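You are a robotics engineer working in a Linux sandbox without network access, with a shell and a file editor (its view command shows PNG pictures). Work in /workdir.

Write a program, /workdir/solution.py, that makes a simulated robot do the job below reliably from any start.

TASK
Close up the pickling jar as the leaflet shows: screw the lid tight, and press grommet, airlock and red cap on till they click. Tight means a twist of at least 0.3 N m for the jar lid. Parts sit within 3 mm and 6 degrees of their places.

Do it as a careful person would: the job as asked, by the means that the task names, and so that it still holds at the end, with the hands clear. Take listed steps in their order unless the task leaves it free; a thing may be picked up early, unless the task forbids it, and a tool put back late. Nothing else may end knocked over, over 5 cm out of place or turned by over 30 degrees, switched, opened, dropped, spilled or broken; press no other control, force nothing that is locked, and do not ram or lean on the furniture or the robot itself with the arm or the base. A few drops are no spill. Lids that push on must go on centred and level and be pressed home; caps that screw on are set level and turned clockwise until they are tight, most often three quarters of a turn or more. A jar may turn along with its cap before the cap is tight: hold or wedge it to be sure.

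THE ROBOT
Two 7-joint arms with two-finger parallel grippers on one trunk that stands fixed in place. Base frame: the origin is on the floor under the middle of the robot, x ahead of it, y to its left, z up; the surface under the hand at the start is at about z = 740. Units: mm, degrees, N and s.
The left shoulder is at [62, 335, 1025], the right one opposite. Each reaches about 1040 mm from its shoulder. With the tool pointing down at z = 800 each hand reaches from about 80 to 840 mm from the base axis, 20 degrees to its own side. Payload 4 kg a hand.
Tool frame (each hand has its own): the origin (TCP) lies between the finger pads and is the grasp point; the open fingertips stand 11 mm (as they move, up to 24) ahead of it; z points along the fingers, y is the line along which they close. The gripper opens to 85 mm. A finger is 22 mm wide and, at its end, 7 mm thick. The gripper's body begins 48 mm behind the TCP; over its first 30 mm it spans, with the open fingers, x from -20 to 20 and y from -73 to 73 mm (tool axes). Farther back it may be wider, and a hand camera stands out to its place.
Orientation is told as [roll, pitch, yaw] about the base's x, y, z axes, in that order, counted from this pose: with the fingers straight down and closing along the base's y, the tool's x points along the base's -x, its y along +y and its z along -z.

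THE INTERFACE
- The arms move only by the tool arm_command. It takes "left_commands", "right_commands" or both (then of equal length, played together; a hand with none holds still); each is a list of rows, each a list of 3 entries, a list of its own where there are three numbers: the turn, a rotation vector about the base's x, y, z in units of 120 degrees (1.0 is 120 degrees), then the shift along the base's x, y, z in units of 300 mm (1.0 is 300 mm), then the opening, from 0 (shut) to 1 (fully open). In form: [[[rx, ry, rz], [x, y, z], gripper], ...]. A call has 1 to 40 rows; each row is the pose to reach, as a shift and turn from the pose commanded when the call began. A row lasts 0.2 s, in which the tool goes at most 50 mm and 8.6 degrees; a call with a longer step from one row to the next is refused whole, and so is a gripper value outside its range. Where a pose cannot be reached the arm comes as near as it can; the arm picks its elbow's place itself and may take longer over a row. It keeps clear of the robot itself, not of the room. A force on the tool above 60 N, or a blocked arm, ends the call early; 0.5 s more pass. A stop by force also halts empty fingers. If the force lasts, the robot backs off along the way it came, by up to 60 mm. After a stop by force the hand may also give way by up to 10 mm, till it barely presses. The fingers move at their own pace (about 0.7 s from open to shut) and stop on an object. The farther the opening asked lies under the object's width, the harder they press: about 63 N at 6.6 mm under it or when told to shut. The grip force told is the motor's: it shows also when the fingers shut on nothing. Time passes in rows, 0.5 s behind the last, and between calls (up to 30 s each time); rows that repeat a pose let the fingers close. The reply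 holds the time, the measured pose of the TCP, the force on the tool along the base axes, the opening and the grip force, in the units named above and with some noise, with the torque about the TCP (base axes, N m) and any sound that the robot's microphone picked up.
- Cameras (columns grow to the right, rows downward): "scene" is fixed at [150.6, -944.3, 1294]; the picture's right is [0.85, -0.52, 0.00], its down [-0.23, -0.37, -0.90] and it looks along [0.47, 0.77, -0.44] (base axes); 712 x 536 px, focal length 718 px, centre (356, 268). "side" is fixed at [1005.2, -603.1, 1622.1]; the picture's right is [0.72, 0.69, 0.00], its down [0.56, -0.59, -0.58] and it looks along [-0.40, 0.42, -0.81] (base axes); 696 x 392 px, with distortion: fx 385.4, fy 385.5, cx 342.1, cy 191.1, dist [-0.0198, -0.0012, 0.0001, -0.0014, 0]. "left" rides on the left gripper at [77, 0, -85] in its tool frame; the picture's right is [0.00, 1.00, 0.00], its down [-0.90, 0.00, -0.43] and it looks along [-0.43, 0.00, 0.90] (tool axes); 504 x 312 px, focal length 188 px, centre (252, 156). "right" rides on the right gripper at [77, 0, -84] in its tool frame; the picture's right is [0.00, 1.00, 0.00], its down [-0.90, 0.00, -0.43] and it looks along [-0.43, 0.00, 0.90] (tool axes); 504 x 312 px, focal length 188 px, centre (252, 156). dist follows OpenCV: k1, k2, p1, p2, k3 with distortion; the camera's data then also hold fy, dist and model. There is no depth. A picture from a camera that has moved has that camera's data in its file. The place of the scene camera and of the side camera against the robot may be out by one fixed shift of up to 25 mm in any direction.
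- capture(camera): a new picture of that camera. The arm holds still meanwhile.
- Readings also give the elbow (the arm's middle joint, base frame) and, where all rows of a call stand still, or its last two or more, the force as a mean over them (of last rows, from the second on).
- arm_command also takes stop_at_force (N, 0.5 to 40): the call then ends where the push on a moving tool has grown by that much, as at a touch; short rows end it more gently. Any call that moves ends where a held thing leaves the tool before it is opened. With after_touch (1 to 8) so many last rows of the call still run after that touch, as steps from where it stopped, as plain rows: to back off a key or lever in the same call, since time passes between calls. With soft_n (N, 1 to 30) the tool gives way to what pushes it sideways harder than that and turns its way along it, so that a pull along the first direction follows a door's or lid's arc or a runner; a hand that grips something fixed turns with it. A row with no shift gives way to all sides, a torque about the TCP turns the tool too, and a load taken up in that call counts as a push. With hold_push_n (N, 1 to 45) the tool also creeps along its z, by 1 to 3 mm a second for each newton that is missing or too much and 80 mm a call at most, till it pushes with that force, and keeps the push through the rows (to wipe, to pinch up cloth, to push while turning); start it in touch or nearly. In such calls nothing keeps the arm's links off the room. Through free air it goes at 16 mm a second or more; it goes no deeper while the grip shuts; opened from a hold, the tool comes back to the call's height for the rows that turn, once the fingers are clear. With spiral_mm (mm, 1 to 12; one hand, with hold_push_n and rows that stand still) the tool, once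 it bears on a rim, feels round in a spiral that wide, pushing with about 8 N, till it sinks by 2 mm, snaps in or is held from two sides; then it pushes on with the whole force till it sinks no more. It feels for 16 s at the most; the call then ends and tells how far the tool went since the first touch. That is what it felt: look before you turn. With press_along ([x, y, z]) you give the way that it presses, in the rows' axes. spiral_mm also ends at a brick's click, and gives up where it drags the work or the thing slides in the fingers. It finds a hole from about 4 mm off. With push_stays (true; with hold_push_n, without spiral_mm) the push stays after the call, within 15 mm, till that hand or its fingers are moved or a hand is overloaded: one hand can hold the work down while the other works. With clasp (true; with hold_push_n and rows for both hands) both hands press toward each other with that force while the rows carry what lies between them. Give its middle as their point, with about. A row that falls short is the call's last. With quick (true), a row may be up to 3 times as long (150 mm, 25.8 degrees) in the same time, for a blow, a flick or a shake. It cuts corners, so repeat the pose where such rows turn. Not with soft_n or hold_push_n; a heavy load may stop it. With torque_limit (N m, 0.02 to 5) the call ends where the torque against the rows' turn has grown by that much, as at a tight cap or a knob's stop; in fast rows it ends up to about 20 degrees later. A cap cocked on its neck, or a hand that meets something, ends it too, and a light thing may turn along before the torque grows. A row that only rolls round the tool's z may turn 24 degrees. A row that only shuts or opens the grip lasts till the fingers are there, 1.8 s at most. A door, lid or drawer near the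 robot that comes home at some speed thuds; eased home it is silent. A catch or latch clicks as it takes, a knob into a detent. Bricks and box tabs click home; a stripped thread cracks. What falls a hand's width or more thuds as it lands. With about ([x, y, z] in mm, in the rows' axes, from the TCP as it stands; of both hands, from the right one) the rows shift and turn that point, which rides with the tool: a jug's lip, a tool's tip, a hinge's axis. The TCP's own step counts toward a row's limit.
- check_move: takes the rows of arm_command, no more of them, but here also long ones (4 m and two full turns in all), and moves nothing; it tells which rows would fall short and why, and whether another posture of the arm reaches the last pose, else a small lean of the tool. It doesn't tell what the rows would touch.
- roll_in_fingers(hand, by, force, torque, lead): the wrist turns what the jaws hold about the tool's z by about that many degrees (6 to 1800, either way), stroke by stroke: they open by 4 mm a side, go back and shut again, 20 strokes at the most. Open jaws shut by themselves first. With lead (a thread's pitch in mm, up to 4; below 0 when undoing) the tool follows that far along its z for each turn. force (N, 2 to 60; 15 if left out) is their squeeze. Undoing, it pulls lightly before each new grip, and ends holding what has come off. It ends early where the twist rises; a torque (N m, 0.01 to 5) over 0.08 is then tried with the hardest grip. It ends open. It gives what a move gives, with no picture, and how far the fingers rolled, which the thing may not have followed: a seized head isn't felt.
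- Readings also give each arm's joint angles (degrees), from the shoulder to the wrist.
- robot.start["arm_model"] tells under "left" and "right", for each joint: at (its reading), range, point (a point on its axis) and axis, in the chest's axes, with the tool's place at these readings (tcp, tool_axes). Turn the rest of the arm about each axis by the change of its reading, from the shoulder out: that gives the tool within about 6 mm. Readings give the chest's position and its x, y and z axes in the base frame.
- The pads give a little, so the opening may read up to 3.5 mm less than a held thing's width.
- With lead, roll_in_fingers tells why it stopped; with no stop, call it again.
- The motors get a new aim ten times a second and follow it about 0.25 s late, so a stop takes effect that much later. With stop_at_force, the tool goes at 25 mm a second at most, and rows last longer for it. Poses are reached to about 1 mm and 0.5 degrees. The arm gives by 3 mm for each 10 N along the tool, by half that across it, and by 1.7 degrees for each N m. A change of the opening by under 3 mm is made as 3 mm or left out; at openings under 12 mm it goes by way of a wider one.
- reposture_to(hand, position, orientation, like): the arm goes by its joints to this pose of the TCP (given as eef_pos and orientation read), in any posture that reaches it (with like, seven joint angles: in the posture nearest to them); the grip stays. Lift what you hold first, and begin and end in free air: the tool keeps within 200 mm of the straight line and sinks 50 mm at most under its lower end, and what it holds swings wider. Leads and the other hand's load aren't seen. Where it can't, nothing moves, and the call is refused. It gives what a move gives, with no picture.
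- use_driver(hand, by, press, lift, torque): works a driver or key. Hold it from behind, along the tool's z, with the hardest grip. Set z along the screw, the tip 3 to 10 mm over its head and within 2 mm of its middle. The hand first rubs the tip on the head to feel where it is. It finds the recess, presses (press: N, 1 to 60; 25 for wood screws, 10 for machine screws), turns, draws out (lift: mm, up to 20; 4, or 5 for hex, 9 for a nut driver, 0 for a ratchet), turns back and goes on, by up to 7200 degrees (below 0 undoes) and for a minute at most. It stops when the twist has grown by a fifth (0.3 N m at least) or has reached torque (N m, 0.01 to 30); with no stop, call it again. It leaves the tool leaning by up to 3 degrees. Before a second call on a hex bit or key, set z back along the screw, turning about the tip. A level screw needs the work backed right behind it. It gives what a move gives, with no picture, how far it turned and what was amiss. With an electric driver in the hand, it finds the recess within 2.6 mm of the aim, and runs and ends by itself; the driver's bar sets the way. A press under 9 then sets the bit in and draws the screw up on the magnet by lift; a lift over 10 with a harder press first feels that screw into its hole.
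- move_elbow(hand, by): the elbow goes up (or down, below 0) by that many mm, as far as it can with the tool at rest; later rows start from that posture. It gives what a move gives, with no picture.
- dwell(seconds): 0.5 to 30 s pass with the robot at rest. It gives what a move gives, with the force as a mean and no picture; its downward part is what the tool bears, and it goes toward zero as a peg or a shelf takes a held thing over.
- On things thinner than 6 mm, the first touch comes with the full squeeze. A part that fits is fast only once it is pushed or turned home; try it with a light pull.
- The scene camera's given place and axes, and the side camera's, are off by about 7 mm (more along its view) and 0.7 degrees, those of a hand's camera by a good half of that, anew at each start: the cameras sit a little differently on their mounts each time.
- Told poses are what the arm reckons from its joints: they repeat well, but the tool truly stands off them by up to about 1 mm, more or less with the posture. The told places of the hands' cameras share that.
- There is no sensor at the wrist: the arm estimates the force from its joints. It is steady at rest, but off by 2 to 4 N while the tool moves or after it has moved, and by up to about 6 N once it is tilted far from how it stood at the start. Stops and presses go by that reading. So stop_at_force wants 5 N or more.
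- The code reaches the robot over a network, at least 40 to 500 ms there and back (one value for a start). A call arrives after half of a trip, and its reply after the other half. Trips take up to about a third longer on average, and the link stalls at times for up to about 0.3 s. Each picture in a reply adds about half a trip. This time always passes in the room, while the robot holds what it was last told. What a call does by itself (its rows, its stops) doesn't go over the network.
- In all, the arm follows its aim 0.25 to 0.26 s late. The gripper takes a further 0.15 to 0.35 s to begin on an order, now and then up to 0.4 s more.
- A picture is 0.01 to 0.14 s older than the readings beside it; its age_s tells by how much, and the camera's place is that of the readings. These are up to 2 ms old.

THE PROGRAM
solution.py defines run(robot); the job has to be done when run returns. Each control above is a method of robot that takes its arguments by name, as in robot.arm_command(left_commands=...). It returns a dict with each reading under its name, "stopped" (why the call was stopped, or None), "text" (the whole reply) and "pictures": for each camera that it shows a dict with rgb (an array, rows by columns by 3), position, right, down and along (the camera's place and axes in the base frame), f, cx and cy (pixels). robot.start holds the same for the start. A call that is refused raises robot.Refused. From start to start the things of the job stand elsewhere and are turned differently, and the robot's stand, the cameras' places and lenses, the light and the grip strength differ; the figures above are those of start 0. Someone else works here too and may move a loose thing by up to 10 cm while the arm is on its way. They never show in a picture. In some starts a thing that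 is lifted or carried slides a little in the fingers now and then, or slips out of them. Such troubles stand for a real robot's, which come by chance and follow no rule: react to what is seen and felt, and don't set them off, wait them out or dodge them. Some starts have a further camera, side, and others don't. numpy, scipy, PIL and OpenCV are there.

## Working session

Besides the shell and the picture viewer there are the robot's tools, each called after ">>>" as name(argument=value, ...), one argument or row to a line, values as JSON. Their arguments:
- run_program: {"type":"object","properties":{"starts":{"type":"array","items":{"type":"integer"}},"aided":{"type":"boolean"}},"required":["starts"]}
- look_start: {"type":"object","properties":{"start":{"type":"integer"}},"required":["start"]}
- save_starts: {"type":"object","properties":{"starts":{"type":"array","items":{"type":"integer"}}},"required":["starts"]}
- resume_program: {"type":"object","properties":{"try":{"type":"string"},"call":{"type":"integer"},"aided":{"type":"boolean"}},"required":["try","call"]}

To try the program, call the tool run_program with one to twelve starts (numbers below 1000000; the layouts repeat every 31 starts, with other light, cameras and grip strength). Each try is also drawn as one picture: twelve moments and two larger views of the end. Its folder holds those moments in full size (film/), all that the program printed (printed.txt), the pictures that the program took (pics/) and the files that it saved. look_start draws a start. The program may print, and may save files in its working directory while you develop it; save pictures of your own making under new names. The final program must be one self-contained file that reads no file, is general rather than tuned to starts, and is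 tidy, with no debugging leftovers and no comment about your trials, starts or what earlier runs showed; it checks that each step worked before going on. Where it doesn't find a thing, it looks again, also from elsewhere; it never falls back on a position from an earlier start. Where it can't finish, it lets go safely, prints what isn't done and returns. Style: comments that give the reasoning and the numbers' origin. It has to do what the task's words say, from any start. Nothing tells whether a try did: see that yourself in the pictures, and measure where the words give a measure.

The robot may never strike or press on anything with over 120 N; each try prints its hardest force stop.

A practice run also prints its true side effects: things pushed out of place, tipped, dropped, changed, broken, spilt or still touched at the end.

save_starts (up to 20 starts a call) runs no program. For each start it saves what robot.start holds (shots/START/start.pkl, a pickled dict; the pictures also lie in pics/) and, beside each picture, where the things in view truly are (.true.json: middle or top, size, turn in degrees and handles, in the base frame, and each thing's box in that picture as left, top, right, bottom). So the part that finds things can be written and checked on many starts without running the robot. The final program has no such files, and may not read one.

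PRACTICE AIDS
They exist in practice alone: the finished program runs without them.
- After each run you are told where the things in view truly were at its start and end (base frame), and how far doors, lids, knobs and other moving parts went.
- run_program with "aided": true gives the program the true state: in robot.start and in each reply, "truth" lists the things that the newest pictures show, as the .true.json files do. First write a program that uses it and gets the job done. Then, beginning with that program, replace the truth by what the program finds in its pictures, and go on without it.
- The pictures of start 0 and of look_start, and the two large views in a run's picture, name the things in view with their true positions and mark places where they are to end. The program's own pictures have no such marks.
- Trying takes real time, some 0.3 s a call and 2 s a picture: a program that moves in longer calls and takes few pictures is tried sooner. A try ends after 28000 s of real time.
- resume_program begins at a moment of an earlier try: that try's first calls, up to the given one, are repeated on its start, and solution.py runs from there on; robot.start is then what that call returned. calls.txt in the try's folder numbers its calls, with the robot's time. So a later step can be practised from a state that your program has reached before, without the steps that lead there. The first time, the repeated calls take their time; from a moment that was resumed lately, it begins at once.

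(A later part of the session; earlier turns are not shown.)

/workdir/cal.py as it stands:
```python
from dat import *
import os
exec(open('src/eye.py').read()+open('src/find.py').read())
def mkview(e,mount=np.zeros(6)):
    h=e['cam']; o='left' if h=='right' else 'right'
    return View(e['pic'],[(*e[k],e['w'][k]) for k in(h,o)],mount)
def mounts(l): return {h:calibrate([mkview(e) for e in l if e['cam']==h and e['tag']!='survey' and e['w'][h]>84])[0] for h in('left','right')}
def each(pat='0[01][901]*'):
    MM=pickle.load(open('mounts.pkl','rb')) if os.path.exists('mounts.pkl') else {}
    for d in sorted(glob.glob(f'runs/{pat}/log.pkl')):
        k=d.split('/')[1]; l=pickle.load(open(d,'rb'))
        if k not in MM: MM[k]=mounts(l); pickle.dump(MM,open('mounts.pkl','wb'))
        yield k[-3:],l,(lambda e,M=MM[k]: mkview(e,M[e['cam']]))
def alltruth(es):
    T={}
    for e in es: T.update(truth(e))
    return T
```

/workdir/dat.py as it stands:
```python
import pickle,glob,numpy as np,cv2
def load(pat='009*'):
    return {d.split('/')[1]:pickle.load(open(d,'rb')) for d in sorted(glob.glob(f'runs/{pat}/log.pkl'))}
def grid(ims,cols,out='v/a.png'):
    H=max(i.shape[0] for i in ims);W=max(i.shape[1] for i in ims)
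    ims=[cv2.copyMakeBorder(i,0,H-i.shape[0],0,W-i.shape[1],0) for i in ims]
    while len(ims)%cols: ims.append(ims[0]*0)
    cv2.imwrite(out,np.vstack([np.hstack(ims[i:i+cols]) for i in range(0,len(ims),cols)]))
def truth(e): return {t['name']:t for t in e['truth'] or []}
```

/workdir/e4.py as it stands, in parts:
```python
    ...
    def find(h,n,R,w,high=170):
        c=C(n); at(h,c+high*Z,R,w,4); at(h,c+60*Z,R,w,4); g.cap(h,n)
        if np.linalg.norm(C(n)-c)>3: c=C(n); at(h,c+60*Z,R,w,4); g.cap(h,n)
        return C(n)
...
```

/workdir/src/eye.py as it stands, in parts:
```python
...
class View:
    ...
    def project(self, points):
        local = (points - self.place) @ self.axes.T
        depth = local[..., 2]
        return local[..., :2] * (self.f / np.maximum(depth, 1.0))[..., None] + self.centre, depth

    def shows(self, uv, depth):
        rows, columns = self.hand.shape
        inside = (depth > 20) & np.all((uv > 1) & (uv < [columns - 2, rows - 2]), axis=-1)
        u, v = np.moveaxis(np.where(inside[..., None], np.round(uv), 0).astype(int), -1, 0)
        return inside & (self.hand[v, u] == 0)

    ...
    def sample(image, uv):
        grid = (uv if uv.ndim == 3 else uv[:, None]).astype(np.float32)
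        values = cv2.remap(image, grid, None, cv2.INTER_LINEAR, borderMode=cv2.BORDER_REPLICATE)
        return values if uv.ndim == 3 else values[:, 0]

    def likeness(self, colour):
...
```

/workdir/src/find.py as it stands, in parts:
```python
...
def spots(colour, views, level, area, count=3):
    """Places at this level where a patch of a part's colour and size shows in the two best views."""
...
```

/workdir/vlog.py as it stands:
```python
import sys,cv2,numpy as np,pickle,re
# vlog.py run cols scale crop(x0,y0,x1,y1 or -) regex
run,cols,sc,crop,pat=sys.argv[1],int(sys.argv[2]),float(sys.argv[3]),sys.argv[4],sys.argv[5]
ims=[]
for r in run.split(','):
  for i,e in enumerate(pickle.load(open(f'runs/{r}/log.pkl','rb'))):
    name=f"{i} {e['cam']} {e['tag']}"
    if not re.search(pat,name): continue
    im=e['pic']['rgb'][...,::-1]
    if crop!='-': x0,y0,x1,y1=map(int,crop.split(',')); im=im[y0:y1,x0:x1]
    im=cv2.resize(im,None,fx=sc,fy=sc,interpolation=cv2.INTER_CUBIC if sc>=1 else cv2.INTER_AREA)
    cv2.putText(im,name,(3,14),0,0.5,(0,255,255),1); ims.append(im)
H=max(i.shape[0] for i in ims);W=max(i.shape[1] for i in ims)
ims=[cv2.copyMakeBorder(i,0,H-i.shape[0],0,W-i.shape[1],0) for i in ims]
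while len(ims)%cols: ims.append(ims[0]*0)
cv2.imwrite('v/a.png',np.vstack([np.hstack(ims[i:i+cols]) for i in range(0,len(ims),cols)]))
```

View /workdir/v/a.png

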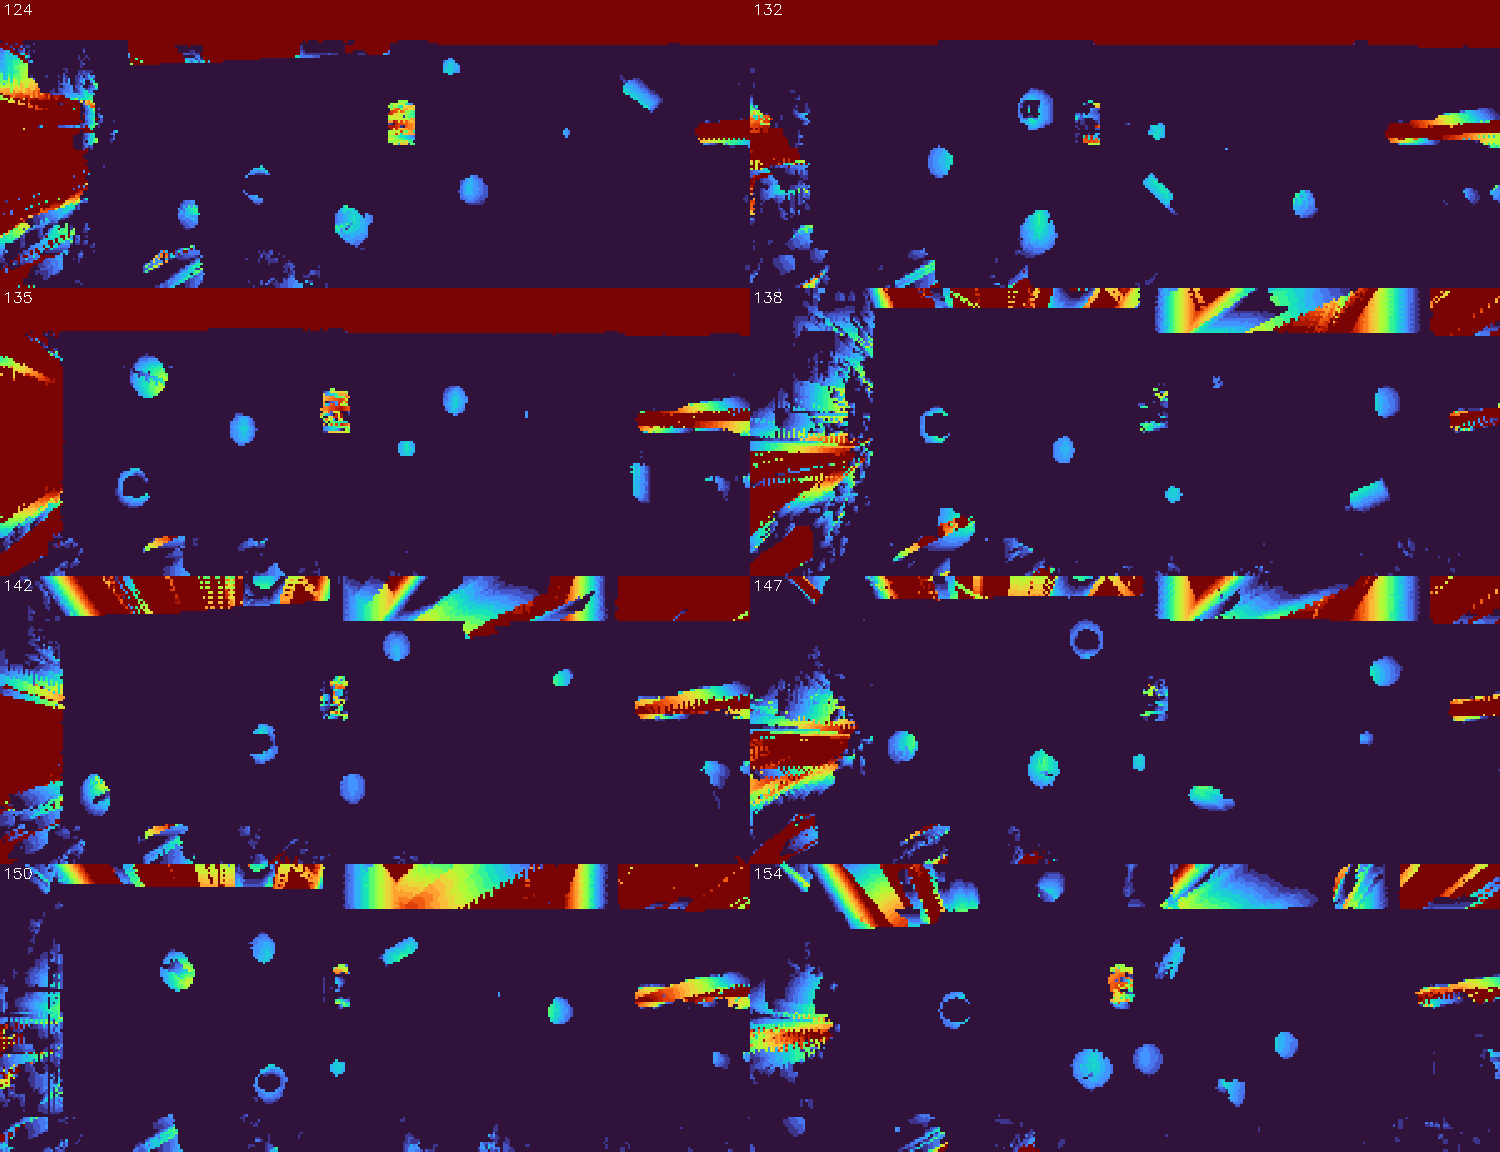

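```bash
cd /workdir && sed -E 's/  */ /g; s/ q \[[^]]*\]//' runs/008_start33/dbg.txt | sed -n '56,80p' | cut -c1-170; echo; sed -E 's/  */ /g; s/ q \[[^]]*\]//' runs/008_start2/dbg.txt | grep -E "roll_in" | cut -c1-600
```

```text
56 right [ 700. -100. 892.3] [700.4, -100.3, 891.9] [-0.5, -0.4, -170.2] F [-2.2, -1.9, -0.4] T [0.08, -0.03, -0.14] w 37.5 51.0 {'time_s': 91.7}
 TRUE jar lid ([701.0, -100.0, 864.0], 0, -108.0, [846.0, 881.0])
 TRUE pickling jar ([700.0, -100.0, 798.0], 0, -94.0, [740.0, 856.0])
58 right [ 700. -100. 891.7] [700.2, -99.9, 891.0] [-0.3, -0.3, 120.3] F [-0.4, 0.7, 0.6] T [0.35, 0.18, -0.17] w 37.5 51.1 {'time_s': 94.3}
 TRUE jar lid ([701.0, -101.0, 863.0], 0, -177.0, [846.0, 880.0])
 TRUE pickling jar ([700.0, -101.0, 798.0], 0, -94.0, [740.0, 856.0])
60 right [ 700. -100. 891.1] [700.4, -100.3, 890.4] [-0.2, -0.2, 50.1] F [0.7, 1.9, -0.3] T [-0.07, 0.17, -0.06] w 37.5 50.7 {'time_s': 97.7}
 TRUE jar lid ([700.0, -101.0, 862.0], 0, 112.0, [845.0, 879.0])
 TRUE pickling jar ([700.0, -101.0, 798.0], 0, -94.0, [740.0, 855.0])
62 right [ 700. -100. 891.1] [700.4, -100.3, 890.3] [-0.2, -0.2, 50.1] F [-1.0, -0.3, -0.4] T [0.06, -0.19, -0.13] w 50.4 0.1 {'time_s': 99.9}
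63 right [ 700. -100. 891.1] [700.6, -100.7, 890.9] [-0.2, -0.3, -30.0] F [-0.2, -0.2, 0.3] T [0.22, -0.13, -0.08] w 50.4 0.0 {'time_s': 105.3}
64 right [ 700. -100. 891.1] [700.5, -100.3, 890.9] [-0.3, -0.3, -30.1] F [0.5, 0.5, -0.3] T [0.15, -0.1, -0.08] w 36.3 51.9 {'time_s': 106.7}
65 right [ 700. -100. 890.5] [700.1, -100.5, 890.2] [-0.4, -0.4, -100.3] F [-1.8, -1.1, 0.8] T [0.38, 0.04, -0.08] w 36.3 52.1 {'time_s': 108.7}
 TRUE jar lid ([700.0, -100.0, 861.0], 0, 42.0, [844.0, 878.0])
 TRUE pickling jar ([700.0, -100.0, 798.0], 0, -94.0, [740.0, 855.0])
67 right [ 700. -100. 889.9] [700.2, -100.5, 889.7] [-0.4, -0.4, -170.1] F [-2.8, -2.1, 0.1] T [0.21, 0.02, -0.06] w 36.3 51.8 {'time_s': 111.0}
 TRUE jar lid ([700.0, -100.0, 860.0], 0, -28.0, [843.0, 878.0])
 TRUE pickling jar ([700.0, -100.0, 798.0], 0, -94.0, [740.0, 855.0])
69 right [ 700. -100. 889.4] [701.2, -100.8, 889.1] [-0.4, -0.3, 158.0] F [1.0, -1.3, 0.7] T [0.18, 0.05, -0.18] w 36.3 51.2 {'stopped': 'stopped in row 5 (right hand): t
 TRUE jar lid ([701.0, -101.0, 860.0], 0, -56.0, [843.0, 877.0])
 TRUE pickling jar ([701.0, -101.0, 797.0], 0, -90.0, [740.0, 855.0])
71 right [ 701.2 -100.8 889.1] [700.5, -99.7, 889.1] [-0.4, -0.3, 158.5] F [-0.2, -0.2, 0.8] T [0.03, -0.06, -0.17] w 50.4 0.1 {'time_s': 114.2}
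72 right [ 701.2 -100.8 889.1] [700.5, -99.7, 889.1] [-0.4, -0.3, 158.5] F [-0.2, -0.2, 0.8] T [0.03, -0.08, -0.17] w 60.5 0.2 {'time_s': 115.4}
73 right [ 701.2 -100.8 929.1] [700.0, -100.2, 929.9] [-0.5, -0.2, 158.5] F [-1.1, -0.4, -0.1] T [0.36, -0.09, -0.16] w 60.5 0.0 {'time_s': 116.4}
 TRUE jar lid ([701.0, -100.0, 860.0], 0, -55.0, [843.0, 877.0])

42 roll_in_fingers right [700.4, -100.3, 888.6] [-0.1, 0.5, -160.0] F [-2.3, 1.1, -0.5] T [-0.11, -0.26, 0.03] w 54.4 [19.0, 60.3, -2.1, 36.2, 1.7, 83.0, -0.3] {'time_s': 128.8, 'fingers rolled': 720.0, 'strokes': 6}
44 roll_in_fingers right [700.5, -100.1, 888.4] [0.0, 0.5, -172.0] F [-1.5, -0.5, -1.3] T [0.02, -0.2, 0.01] w 54.0 [19.7, 60.3, 0.0, 36.2, 0.1, 83.0, -11.7] {'stopped': 'the twist at the wrist rose to the torque asked for', 'time_s': 141.9, 'fingers rolled': 2.0, 'strokes': 2}
```

```bash
cd /workdir && cat > t19.py <<'E'
from t1 import *
CELL=3.0; X=np.arange(460,880,CELL); Y=np.arange(-800,420,CELL)
x,y=np.meshgrid(X,Y,indexing='ij'); P=np.dstack([x,y,np.full_like(x,742)])
ims=[]
for k,l,mk in each():
    if k not in '124 132 135 142 150 154': continue
    vs=[mk(e) for e in l if e['tag']=='survey']; S=[];C=[];Dd=[]
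    for v in vs:
        uv,d=v.project(P); s=v.shows(uv,d); S.append(v.sample(v.likeness('wood'),uv)*s); C.append(v.sample(v.rgb,uv)*s[...,None]); Dd.append(np.abs(y-v.place[1])+1e3*~s)
    i=np.argmin(Dd,0); near=np.take_along_axis(np.array(S),i[None],0)[0]; rgb=np.take_along_axis(np.array(C),i[None,...,None],0)[0]
    two=np.dstack([near,np.max(S,0),np.max(S,0)])*255
    ims+=[cv2.resize(im.astype('u1')[::-1,::-1],None,fx=1.85,fy=1.85) for im in(rgb[...,::-1],two)]
grid(ims,2)
E
python t19.py
```

```text
(no output)
```

View /workdir/v/a.png

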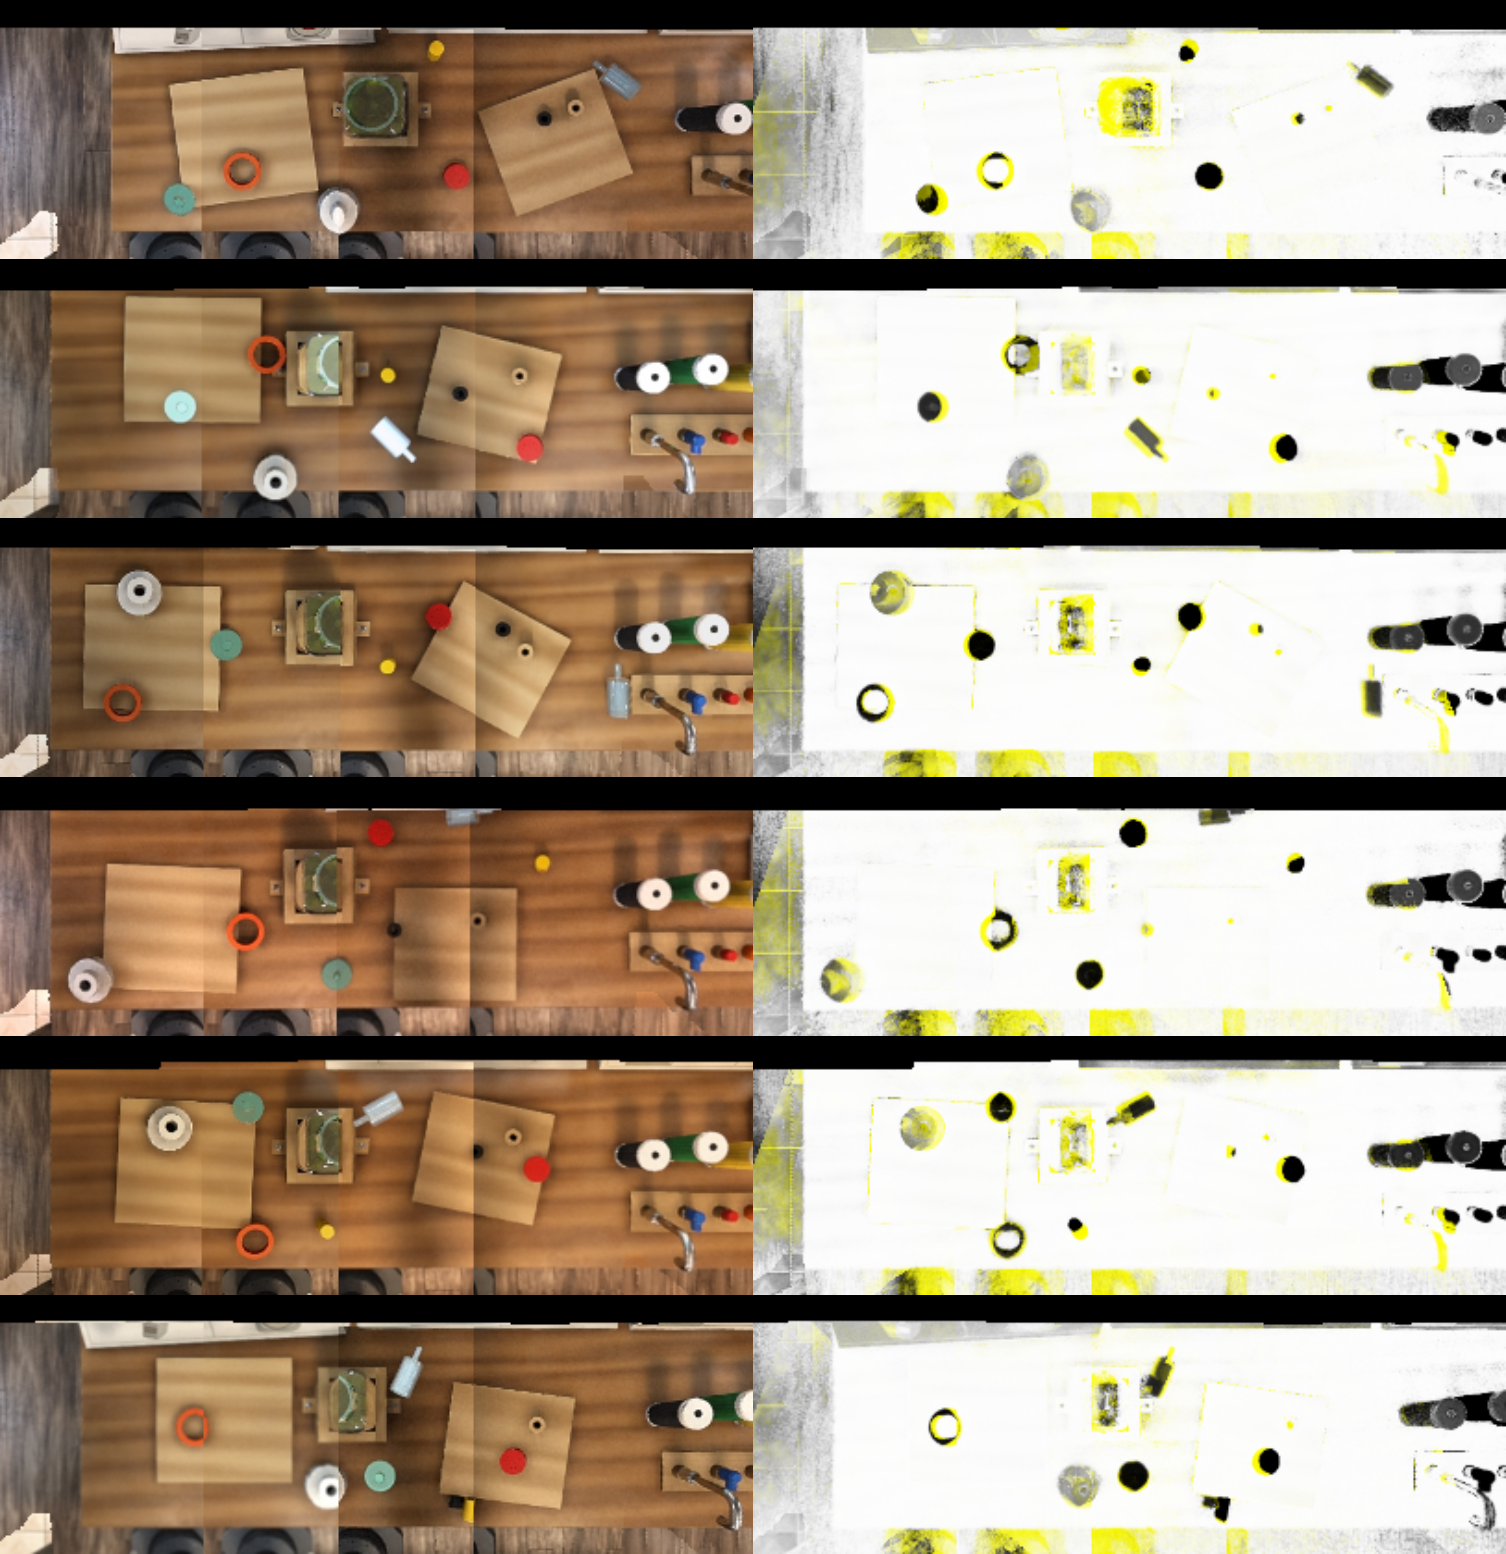

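```bash
cd /workdir && python - <<'E'
import json,glob,numpy as np,collections
R=collections.defaultdict(list)
for s in range(31):
    T={}
    for f in glob.glob(f'shots/{s}/**/*.true.json',recursive=True):
        d=json.load(open(f)); d=d if isinstance(d,list) else d.get('things',d.get('truth'))
        for t in d: T[t['name']]=t
    J=np.array(T['pickling jar']['centre'])*[1,1,0]
    for n,t in T.items(): R[n].append([*(np.array(t['centre'])-J),*t['size'],t['foot_top_z'][1],t['yaw']])
    if s in(11,18,23,26,30): print(s,{n:(np.array(T[n]['centre'])-J).astype(int).tolist() for n in('airlock','airlock cap','jar gasket','grommet','float cup') if n in T})
np.set_printoptions(suppress=True,linewidth=200)
for n,r in R.items(): r=np.array(r); print(f'{n:22}',len(r),r.min(0).astype(int),r.max(0).astype(int)[[0,1,2,6,7]])
E
python vlog.py 009_start135 2 1.5 - 'airlock$'
```

```text
Traceback (most recent call last):
  File "<stdin>", line 8, in <module>
KeyError: 'pickling jar'
```

```bash
cd /workdir && python - <<'E'
from cal import *
import collections
R=collections.defaultdict(list)
for k,l,mk in each():
    T=alltruth(l)
    J=np.array(T['pickling jar']['centre'])*[1,1,0]
    for n,t in T.items(): R[n].append([*(np.array(t['centre'])-J),*t['size'],t['foot_top_z'][1],t['yaw']])
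    if k in('135','142','147','150','154'): print(k,{n:(np.array(T[n]['centre'])-J).astype(int).tolist() for n in('airlock','airlock cap','jar gasket','grommet','float cup') if n in T})
np.set_printoptions(suppress=True,linewidth=200)
for n,r in R.items(): r=np.array(r); print(f'{n:22}',len(r),r.min(0).astype(int),r.max(0).astype(int)[[0,1,2,6,7]])
E
```

```text
135 {'airlock': [-94, -476, 757], 'airlock cap': [18, -190, 751], 'jar gasket': [-117, 319, 753], 'grommet': [-2, -299, 756], 'float cup': [-58, -111, 756]}
142 {'airlock': [112, -244, 757], 'airlock cap': [84, -98, 746], 'jar gasket': [-126, 72, 745], 'grommet': [-69, -121, 756], 'float cup': [33, -361, 756]}
147 {'airlock': [-153, -101, 757], 'airlock cap': [46, -376, 746], 'jar gasket': [95, 100, 745], 'grommet': [-61, -348, 748], 'float cup': [-99, 16, 756]}
150 {'airlock': [51, -94, 757], 'airlock cap': [-37, -350, 754], 'jar gasket': [-149, 106, 749], 'grommet': [-10, -257, 756], 'float cup': [-127, -2, 756]}
154 {'airlock': [53, -94, 757], 'airlock cap': [-88, -263, 754], 'jar gasket': [-34, 257, 753], 'grommet': [-153, -167, 750], 'float cup': [-164, -189, 750]}
glass weight           31 [-168 -100  751   49   49   22  762 -176] [ 62 393 759 780 179]
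jar gasket             31 [-165  -51  745   58   58   10  750 -156] [ 95 376 753 767 177]
float cup              31 [-176 -382  750   21   21   33  761 -173] [ 93 113 764 781 172]
jar lid                31 [-176   -8  757   67   67   34  774 -178] [ 59 370 765 790 171]
grommet                31 [-174 -385  748   23   22   17  757 -169] [ 70 128 756 766 172]
airlock                31 [-192 -476  756   34   34   79  774 -177] [112 -29 765 793 179]
airlock cap            31 [-159 -384  746   41   41   11  751 -169] [ 84  57 754 766 179]
pickling jar           31 [  0   0 797  80  80 115 855 -90] [  0   0 797 855 -90]
lid board              31 [ -71  206  744  220  200    8  748 -104] [ 15 279 744 748 -70]
airlock board          31 [ -93 -281  757  200  180   34  774 -118] [  16 -189  757  774  -70]
pickling jar leaflet   31 [ 189  215  873  420  193  265 1005  -92] [ 269  230  873 1005  -85]
valve leaflet          31 [ 221 -220  873  420  193  265 1005   90] [ 221 -220  873 1005   90]
carbon cartridge       31 [ -15 -495  785   38   38   90  830  -90] [ -15 -495  785  830  -90]
spout                  31 [-127 -528  800   19   53  106  855  -90] [-124 -525  801  856  -88]
mineral cartridge      31 [  -5 -565  785   38   38   90  830  -90] [  -5 -565  785  830  -90]
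inlet elbow            31 [-111 -585  766   18   29   36  784  -90] [-111 -585  766  784  -90]
fittings board         31 [-105 -610  751  220   64   22  762  -90] [-105 -610  751  762  -90]
sediment cartridge     31 [ -15 -635  785   38   38   90  830  -90] [ -15 -635  785  830  -90]
water filter leaflet   1 [ 219 -660  873  420  193  265 1005  -90] [ 219 -660  873 1005  -90]
tap knob               18 [-105 -690  758   25   25   19  767  -90] [-105 -690  758  767  -90]
valve bonnet           10 [440   0 832  49  49  40 852  90] [440   0 832 852  90]
bonnet ring            6 [440   0 810  58  58  21 821  90] [440   0 810 821  90]
drain stopper          25 [-105 -640  762   18   18   26  775  -90] [-105 -640  762  775  -90]
```

View /workdir/v/a.png

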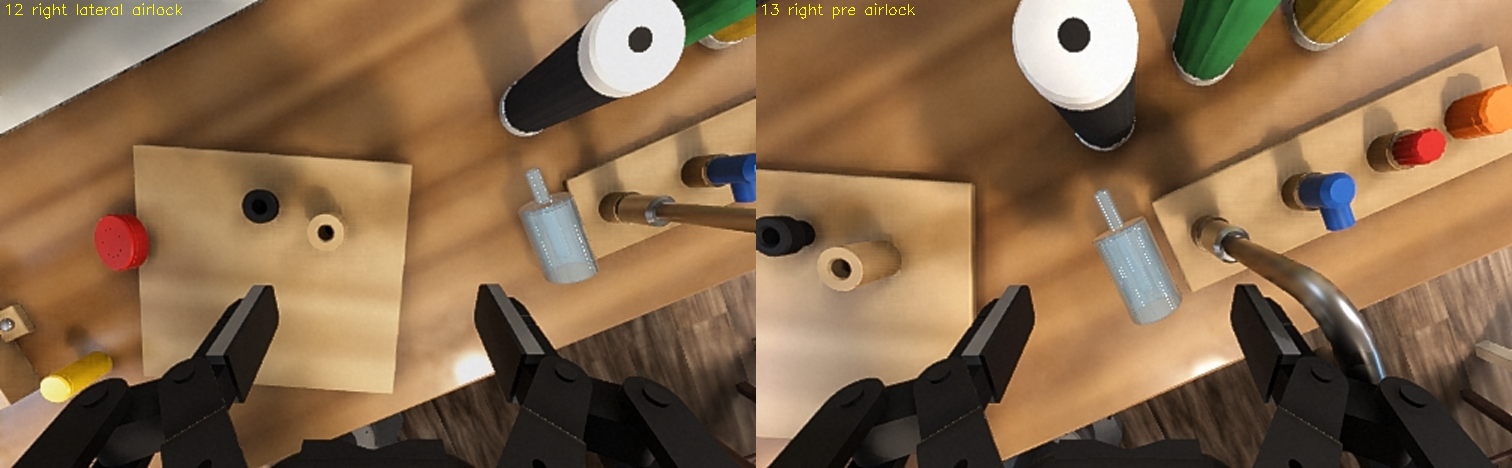

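```bash
cd /workdir
sed -E 's/  */ /g' runs/008_start33/dbg.txt | grep -E "^(3|4) |left .* \[-?[0-9.]+, [-0-9.]+, 8[0-9.]+\] .*w 85|8[0-9]\.[0-9], [-0-9.]+\] F" | sed -E 's/ F .* q / q /' | cut -c1-150 | awk '!s[$NF $(NF-3)]++' | head -8; grep -n "airlock" runs/008_start33/dbg.txt | head -3 | cut -c1-100; sed -E 's/  */ /g' runs/008_start33/dbg.txt | sed -n '104,132p' | sed -E 's/ T \[[^]]*\]//' | cut -c1-200; grep -h -i "would fall" -r runs/00[2-7]*/printed.txt runs/00[2-7]*/dbg.txt 2>/dev/null | head -3 | cut -c1-500
```

```text
3 right [ 646.5 -192.7 825.9] [647.6, -192.7, 825.6] [0.2, 84.9, -119.3] q [-57, 105, -74, 97, -10, 18, 120] {'time_s': 19.5}
4 left [678.4 137. 941.8] [677.8, 137.8, 942.3] [0.2, 22.1, -180.0] q [17, 37, -6, 78, 16, 45, -31] {'time_s': 22.1}
39 left [646.5 -7.3 865.9] [646.6, -6.1, 865.9] [1.7, 84.8, 121.2] q [-32, 101, -75, 103, 40, -15, 61] {'time_s': 65.9}
105:   TRUE airlock ([700.0, -101.0, 945.0], 1, -151.0, [905.0, 984.0])
107:   TRUE airlock ([700.0, -99.0, 944.0], 1, -151.0, [905.0, 984.0])
109:   TRUE airlock ([701.0, -99.0, 902.0], 1, -151.0, [862.0, 942.0])
101 right [ 687.3 -107.3 956.4] [687.7, -107.8, 956.5] [0.1, 75.0, -149.6] F [-3.2, -5.2, 3.3] w 32.9 51.7 q [-10, 47, -30, 120, 15, -52, 17] {'time_s': 154.3}
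 TRUE airlock ([700.0, -101.0, 945.0], 1, -151.0, [905.0, 984.0])
104 right [ 687.3 -106.3 956.4] [687.2, -106.1, 955.9] [-0.1, 74.9, -149.8] F [-2.4, -4.2, 3.8] w 32.9 52.0 q [-10, 47, -30, 120, 14, -52, 17] {'time_s': 156.3}
 TRUE airlock ([700.0, -99.0, 944.0], 1, -151.0, [905.0, 984.0])
106 right [ 687.3 -106.3 906.4] [688.0, -106.7, 913.3] [0.5, 75.3, -149.3] F [-1.4, -7.0, 3.7] w 32.4 52.1 q [-9, 54, -28, 120, 16, -59, 19] {'stopped': "stopped in row 2 (right hand): the force on th
 TRUE airlock ([701.0, -99.0, 902.0], 1, -151.0, [862.0, 942.0])
108 right [ 688. -106.7 913.3] [688.2, -106.5, 913.2] [0.9, 75.3, -149.0] F [-3.4, -9.2, 10.9] w 32.4 51.7 q [-8, 54, -28, 119, 16, -59, 19] {'time_s': 161.5}
 TRUE airlock ([701.0, -99.0, 902.0], 1, -151.0, [862.0, 942.0])
110 right [ 688.2 -106.5 913.2] [688.1, -106.9, 912.8] [1.3, 75.7, -148.7] F [-6.8, -9.6, 20.6] w 32.4 52.3 q [-8, 54, -28, 120, 16, -59, 20] {'time_s': 163.5}
 TRUE airlock ([701.0, -99.0, 902.0], 1, -151.0, [862.0, 942.0])
112 right [ 688.1 -106.9 912.8] [687.9, -106.7, 912.5] [2.6, 76.5, -147.4] F [-11.0, -11.0, 30.5] w 32.4 51.6 q [-8, 55, -28, 120, 16, -61, 20] {'time_s': 165.6}
 TRUE airlock ([701.0, -99.0, 901.0], 1, -150.0, [861.0, 941.0])
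114 right [ 687.9 -106.7 912.5] [688.4, -106.8, 911.1] [3.1, 77.9, -146.9] F [-13.3, -12.9, 44.3] w 32.4 51.7 q [-8, 56, -27, 120, 17, -63, 20] {'time_s': 167.7, 'heard': 'snap'}
 TRUE airlock ([701.0, -99.0, 901.0], 1, -150.0, [861.0, 940.0])
116 right [ 688.4 -106.8 911.1] [687.2, -106.1, 878.4] [-0.3, 75.0, -150.2] F [-1.3, -4.1, 3.2] w 60.5 0.0 q [-8, 59, -26, 119, 17, -62, 20] {'time_s': 169.1}
117 right [ 687.2 -106.1 948.4] [687.1, -106.9, 948.6] [-0.3, 74.9, -150.3] F [-1.6, -4.9, 2.7] w 60.5 0.1 q [-9, 48, -29, 120, 14, -54, 17] {'time_s': 170.1}
 TRUE airlock ([701.0, -100.0, 901.0], 0, -150.0, [861.0, 940.0])
120 right [ 640. -300. 980.] [640.1, -299.5, 980.3] [-0.2, 30.1, -170.0] F [-0.7, -0.6, 0.1] w 60.5 0.2 q [-16, 24, -23, 99, 11, 29, 0] {'time_s': 173.0}
121 right [ 784.5 -379. 944.2] [785.1, -379.3, 943.8] [0.0, 24.9, -180.0] F [-1.0, -1.0, 0.6] w 42.3 0.1 q [-12, 46, -15, 62, 12, 48, -3] {'time_s': 174.6}
122 right [ 784.5 -379. 834.2] [785.1, -378.5, 834.6] [0.1, 25.1, -179.9] F [-1.1, -0.4, 1.1] w 42.3 0.1 q [-11, 53, -12, 70, 14, 33, -4] {'time_s': 176.0}
124 right [ 787.3 -379. 790.7] [787.8, -378.7, 790.5] [0.0, 25.1, -179.9] F [-1.1, -0.2, 1.3] w 42.3 0.0 q [-10, 57, -11, 71, 14, 28, -5] {'time_s': 177.2}
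125 right [ 787.3 -379. 790.7] [787.7, -378.6, 791.4] [0.1, 25.1, -179.9] F [-1.1, -0.7, 2.6] w 20.7 19.0 q [-10, 56, -11, 71, 14, 28, -5] {'time_s': 178.6}
126 right [ 707.3 -379. 890.7] [707.4, -379.1, 891.6] [0.0, 25.0, -179.9] F [-0.5, -0.9, 1.4] w 20.7 19.2 q [-13, 40, -13, 86, 12, 30, -4] {'time_s': 180.0}
127 right [ 667.3 -339. 1030.7] [666.9, -338.7, 1030.6] [0.1, 25.0, -179.9] F [-2.4, -0.2, -0.3] w 20.7 19.1 q [-11, 26, -15, 82, 9, 48, -6] {'time_s': 181.5}
128 right [ 694.6 -102. 1011.7] [695.0, -102.2, 1011.0] [0.1, 25.3, -160.0] F [-1.0, -1.4, 0.7] w 20.7 19.0 q [9, 36, -19, 70, 16, 51, -10] {'time_s': 183.3}
 TRUE float cup ([700.0, -100.0, 977.0], 0, 78.0, [960.0, 993.0])
131 right [ 694.6 -102. 941.7] [695.4, -102.2, 966.7] [0.1, 25.2, -160.0] F [-1.9, -1.6, 0.8] w 20.7 18.8 q [10, 38, -18, 74, 17, 44, -11] {'stopped': "stopped in row 2 (right hand): the force on the 
 TRUE float cup ([701.0, -100.0, 932.0], 0, 78.0, [915.0, 948.0])
134 right [ 695.4 -102.2 966.7] [695.4, -102.2, 966.5] [0.1, 25.2, -160.0] F [-1.1, -1.6, -0.1] w 45.3 0.1 q [10, 38, -18, 74, 17, 44, -11] {'time_s': 188.6}
{'stopped': None, 'text': 'right hand would fall short: row 1, 2, 3, 4, 5 (row 1: joint 7 at its end (1 is at the shoulder); short by 21.0 mm and 0.0 degrees; no clear posture reaches the last pose from here; it does with the tool turned by [21.0, -21.0, 0.0] degrees about the base axes)', 'right hand would fall short': 'row 1, 2, 3, 4, 5 (row 1: joint 7 at its end (1 is at the shoulder); short by 21.0 mm and 0.0 degrees; no clear posture reaches the last pose from here; it does with the tool tu
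```

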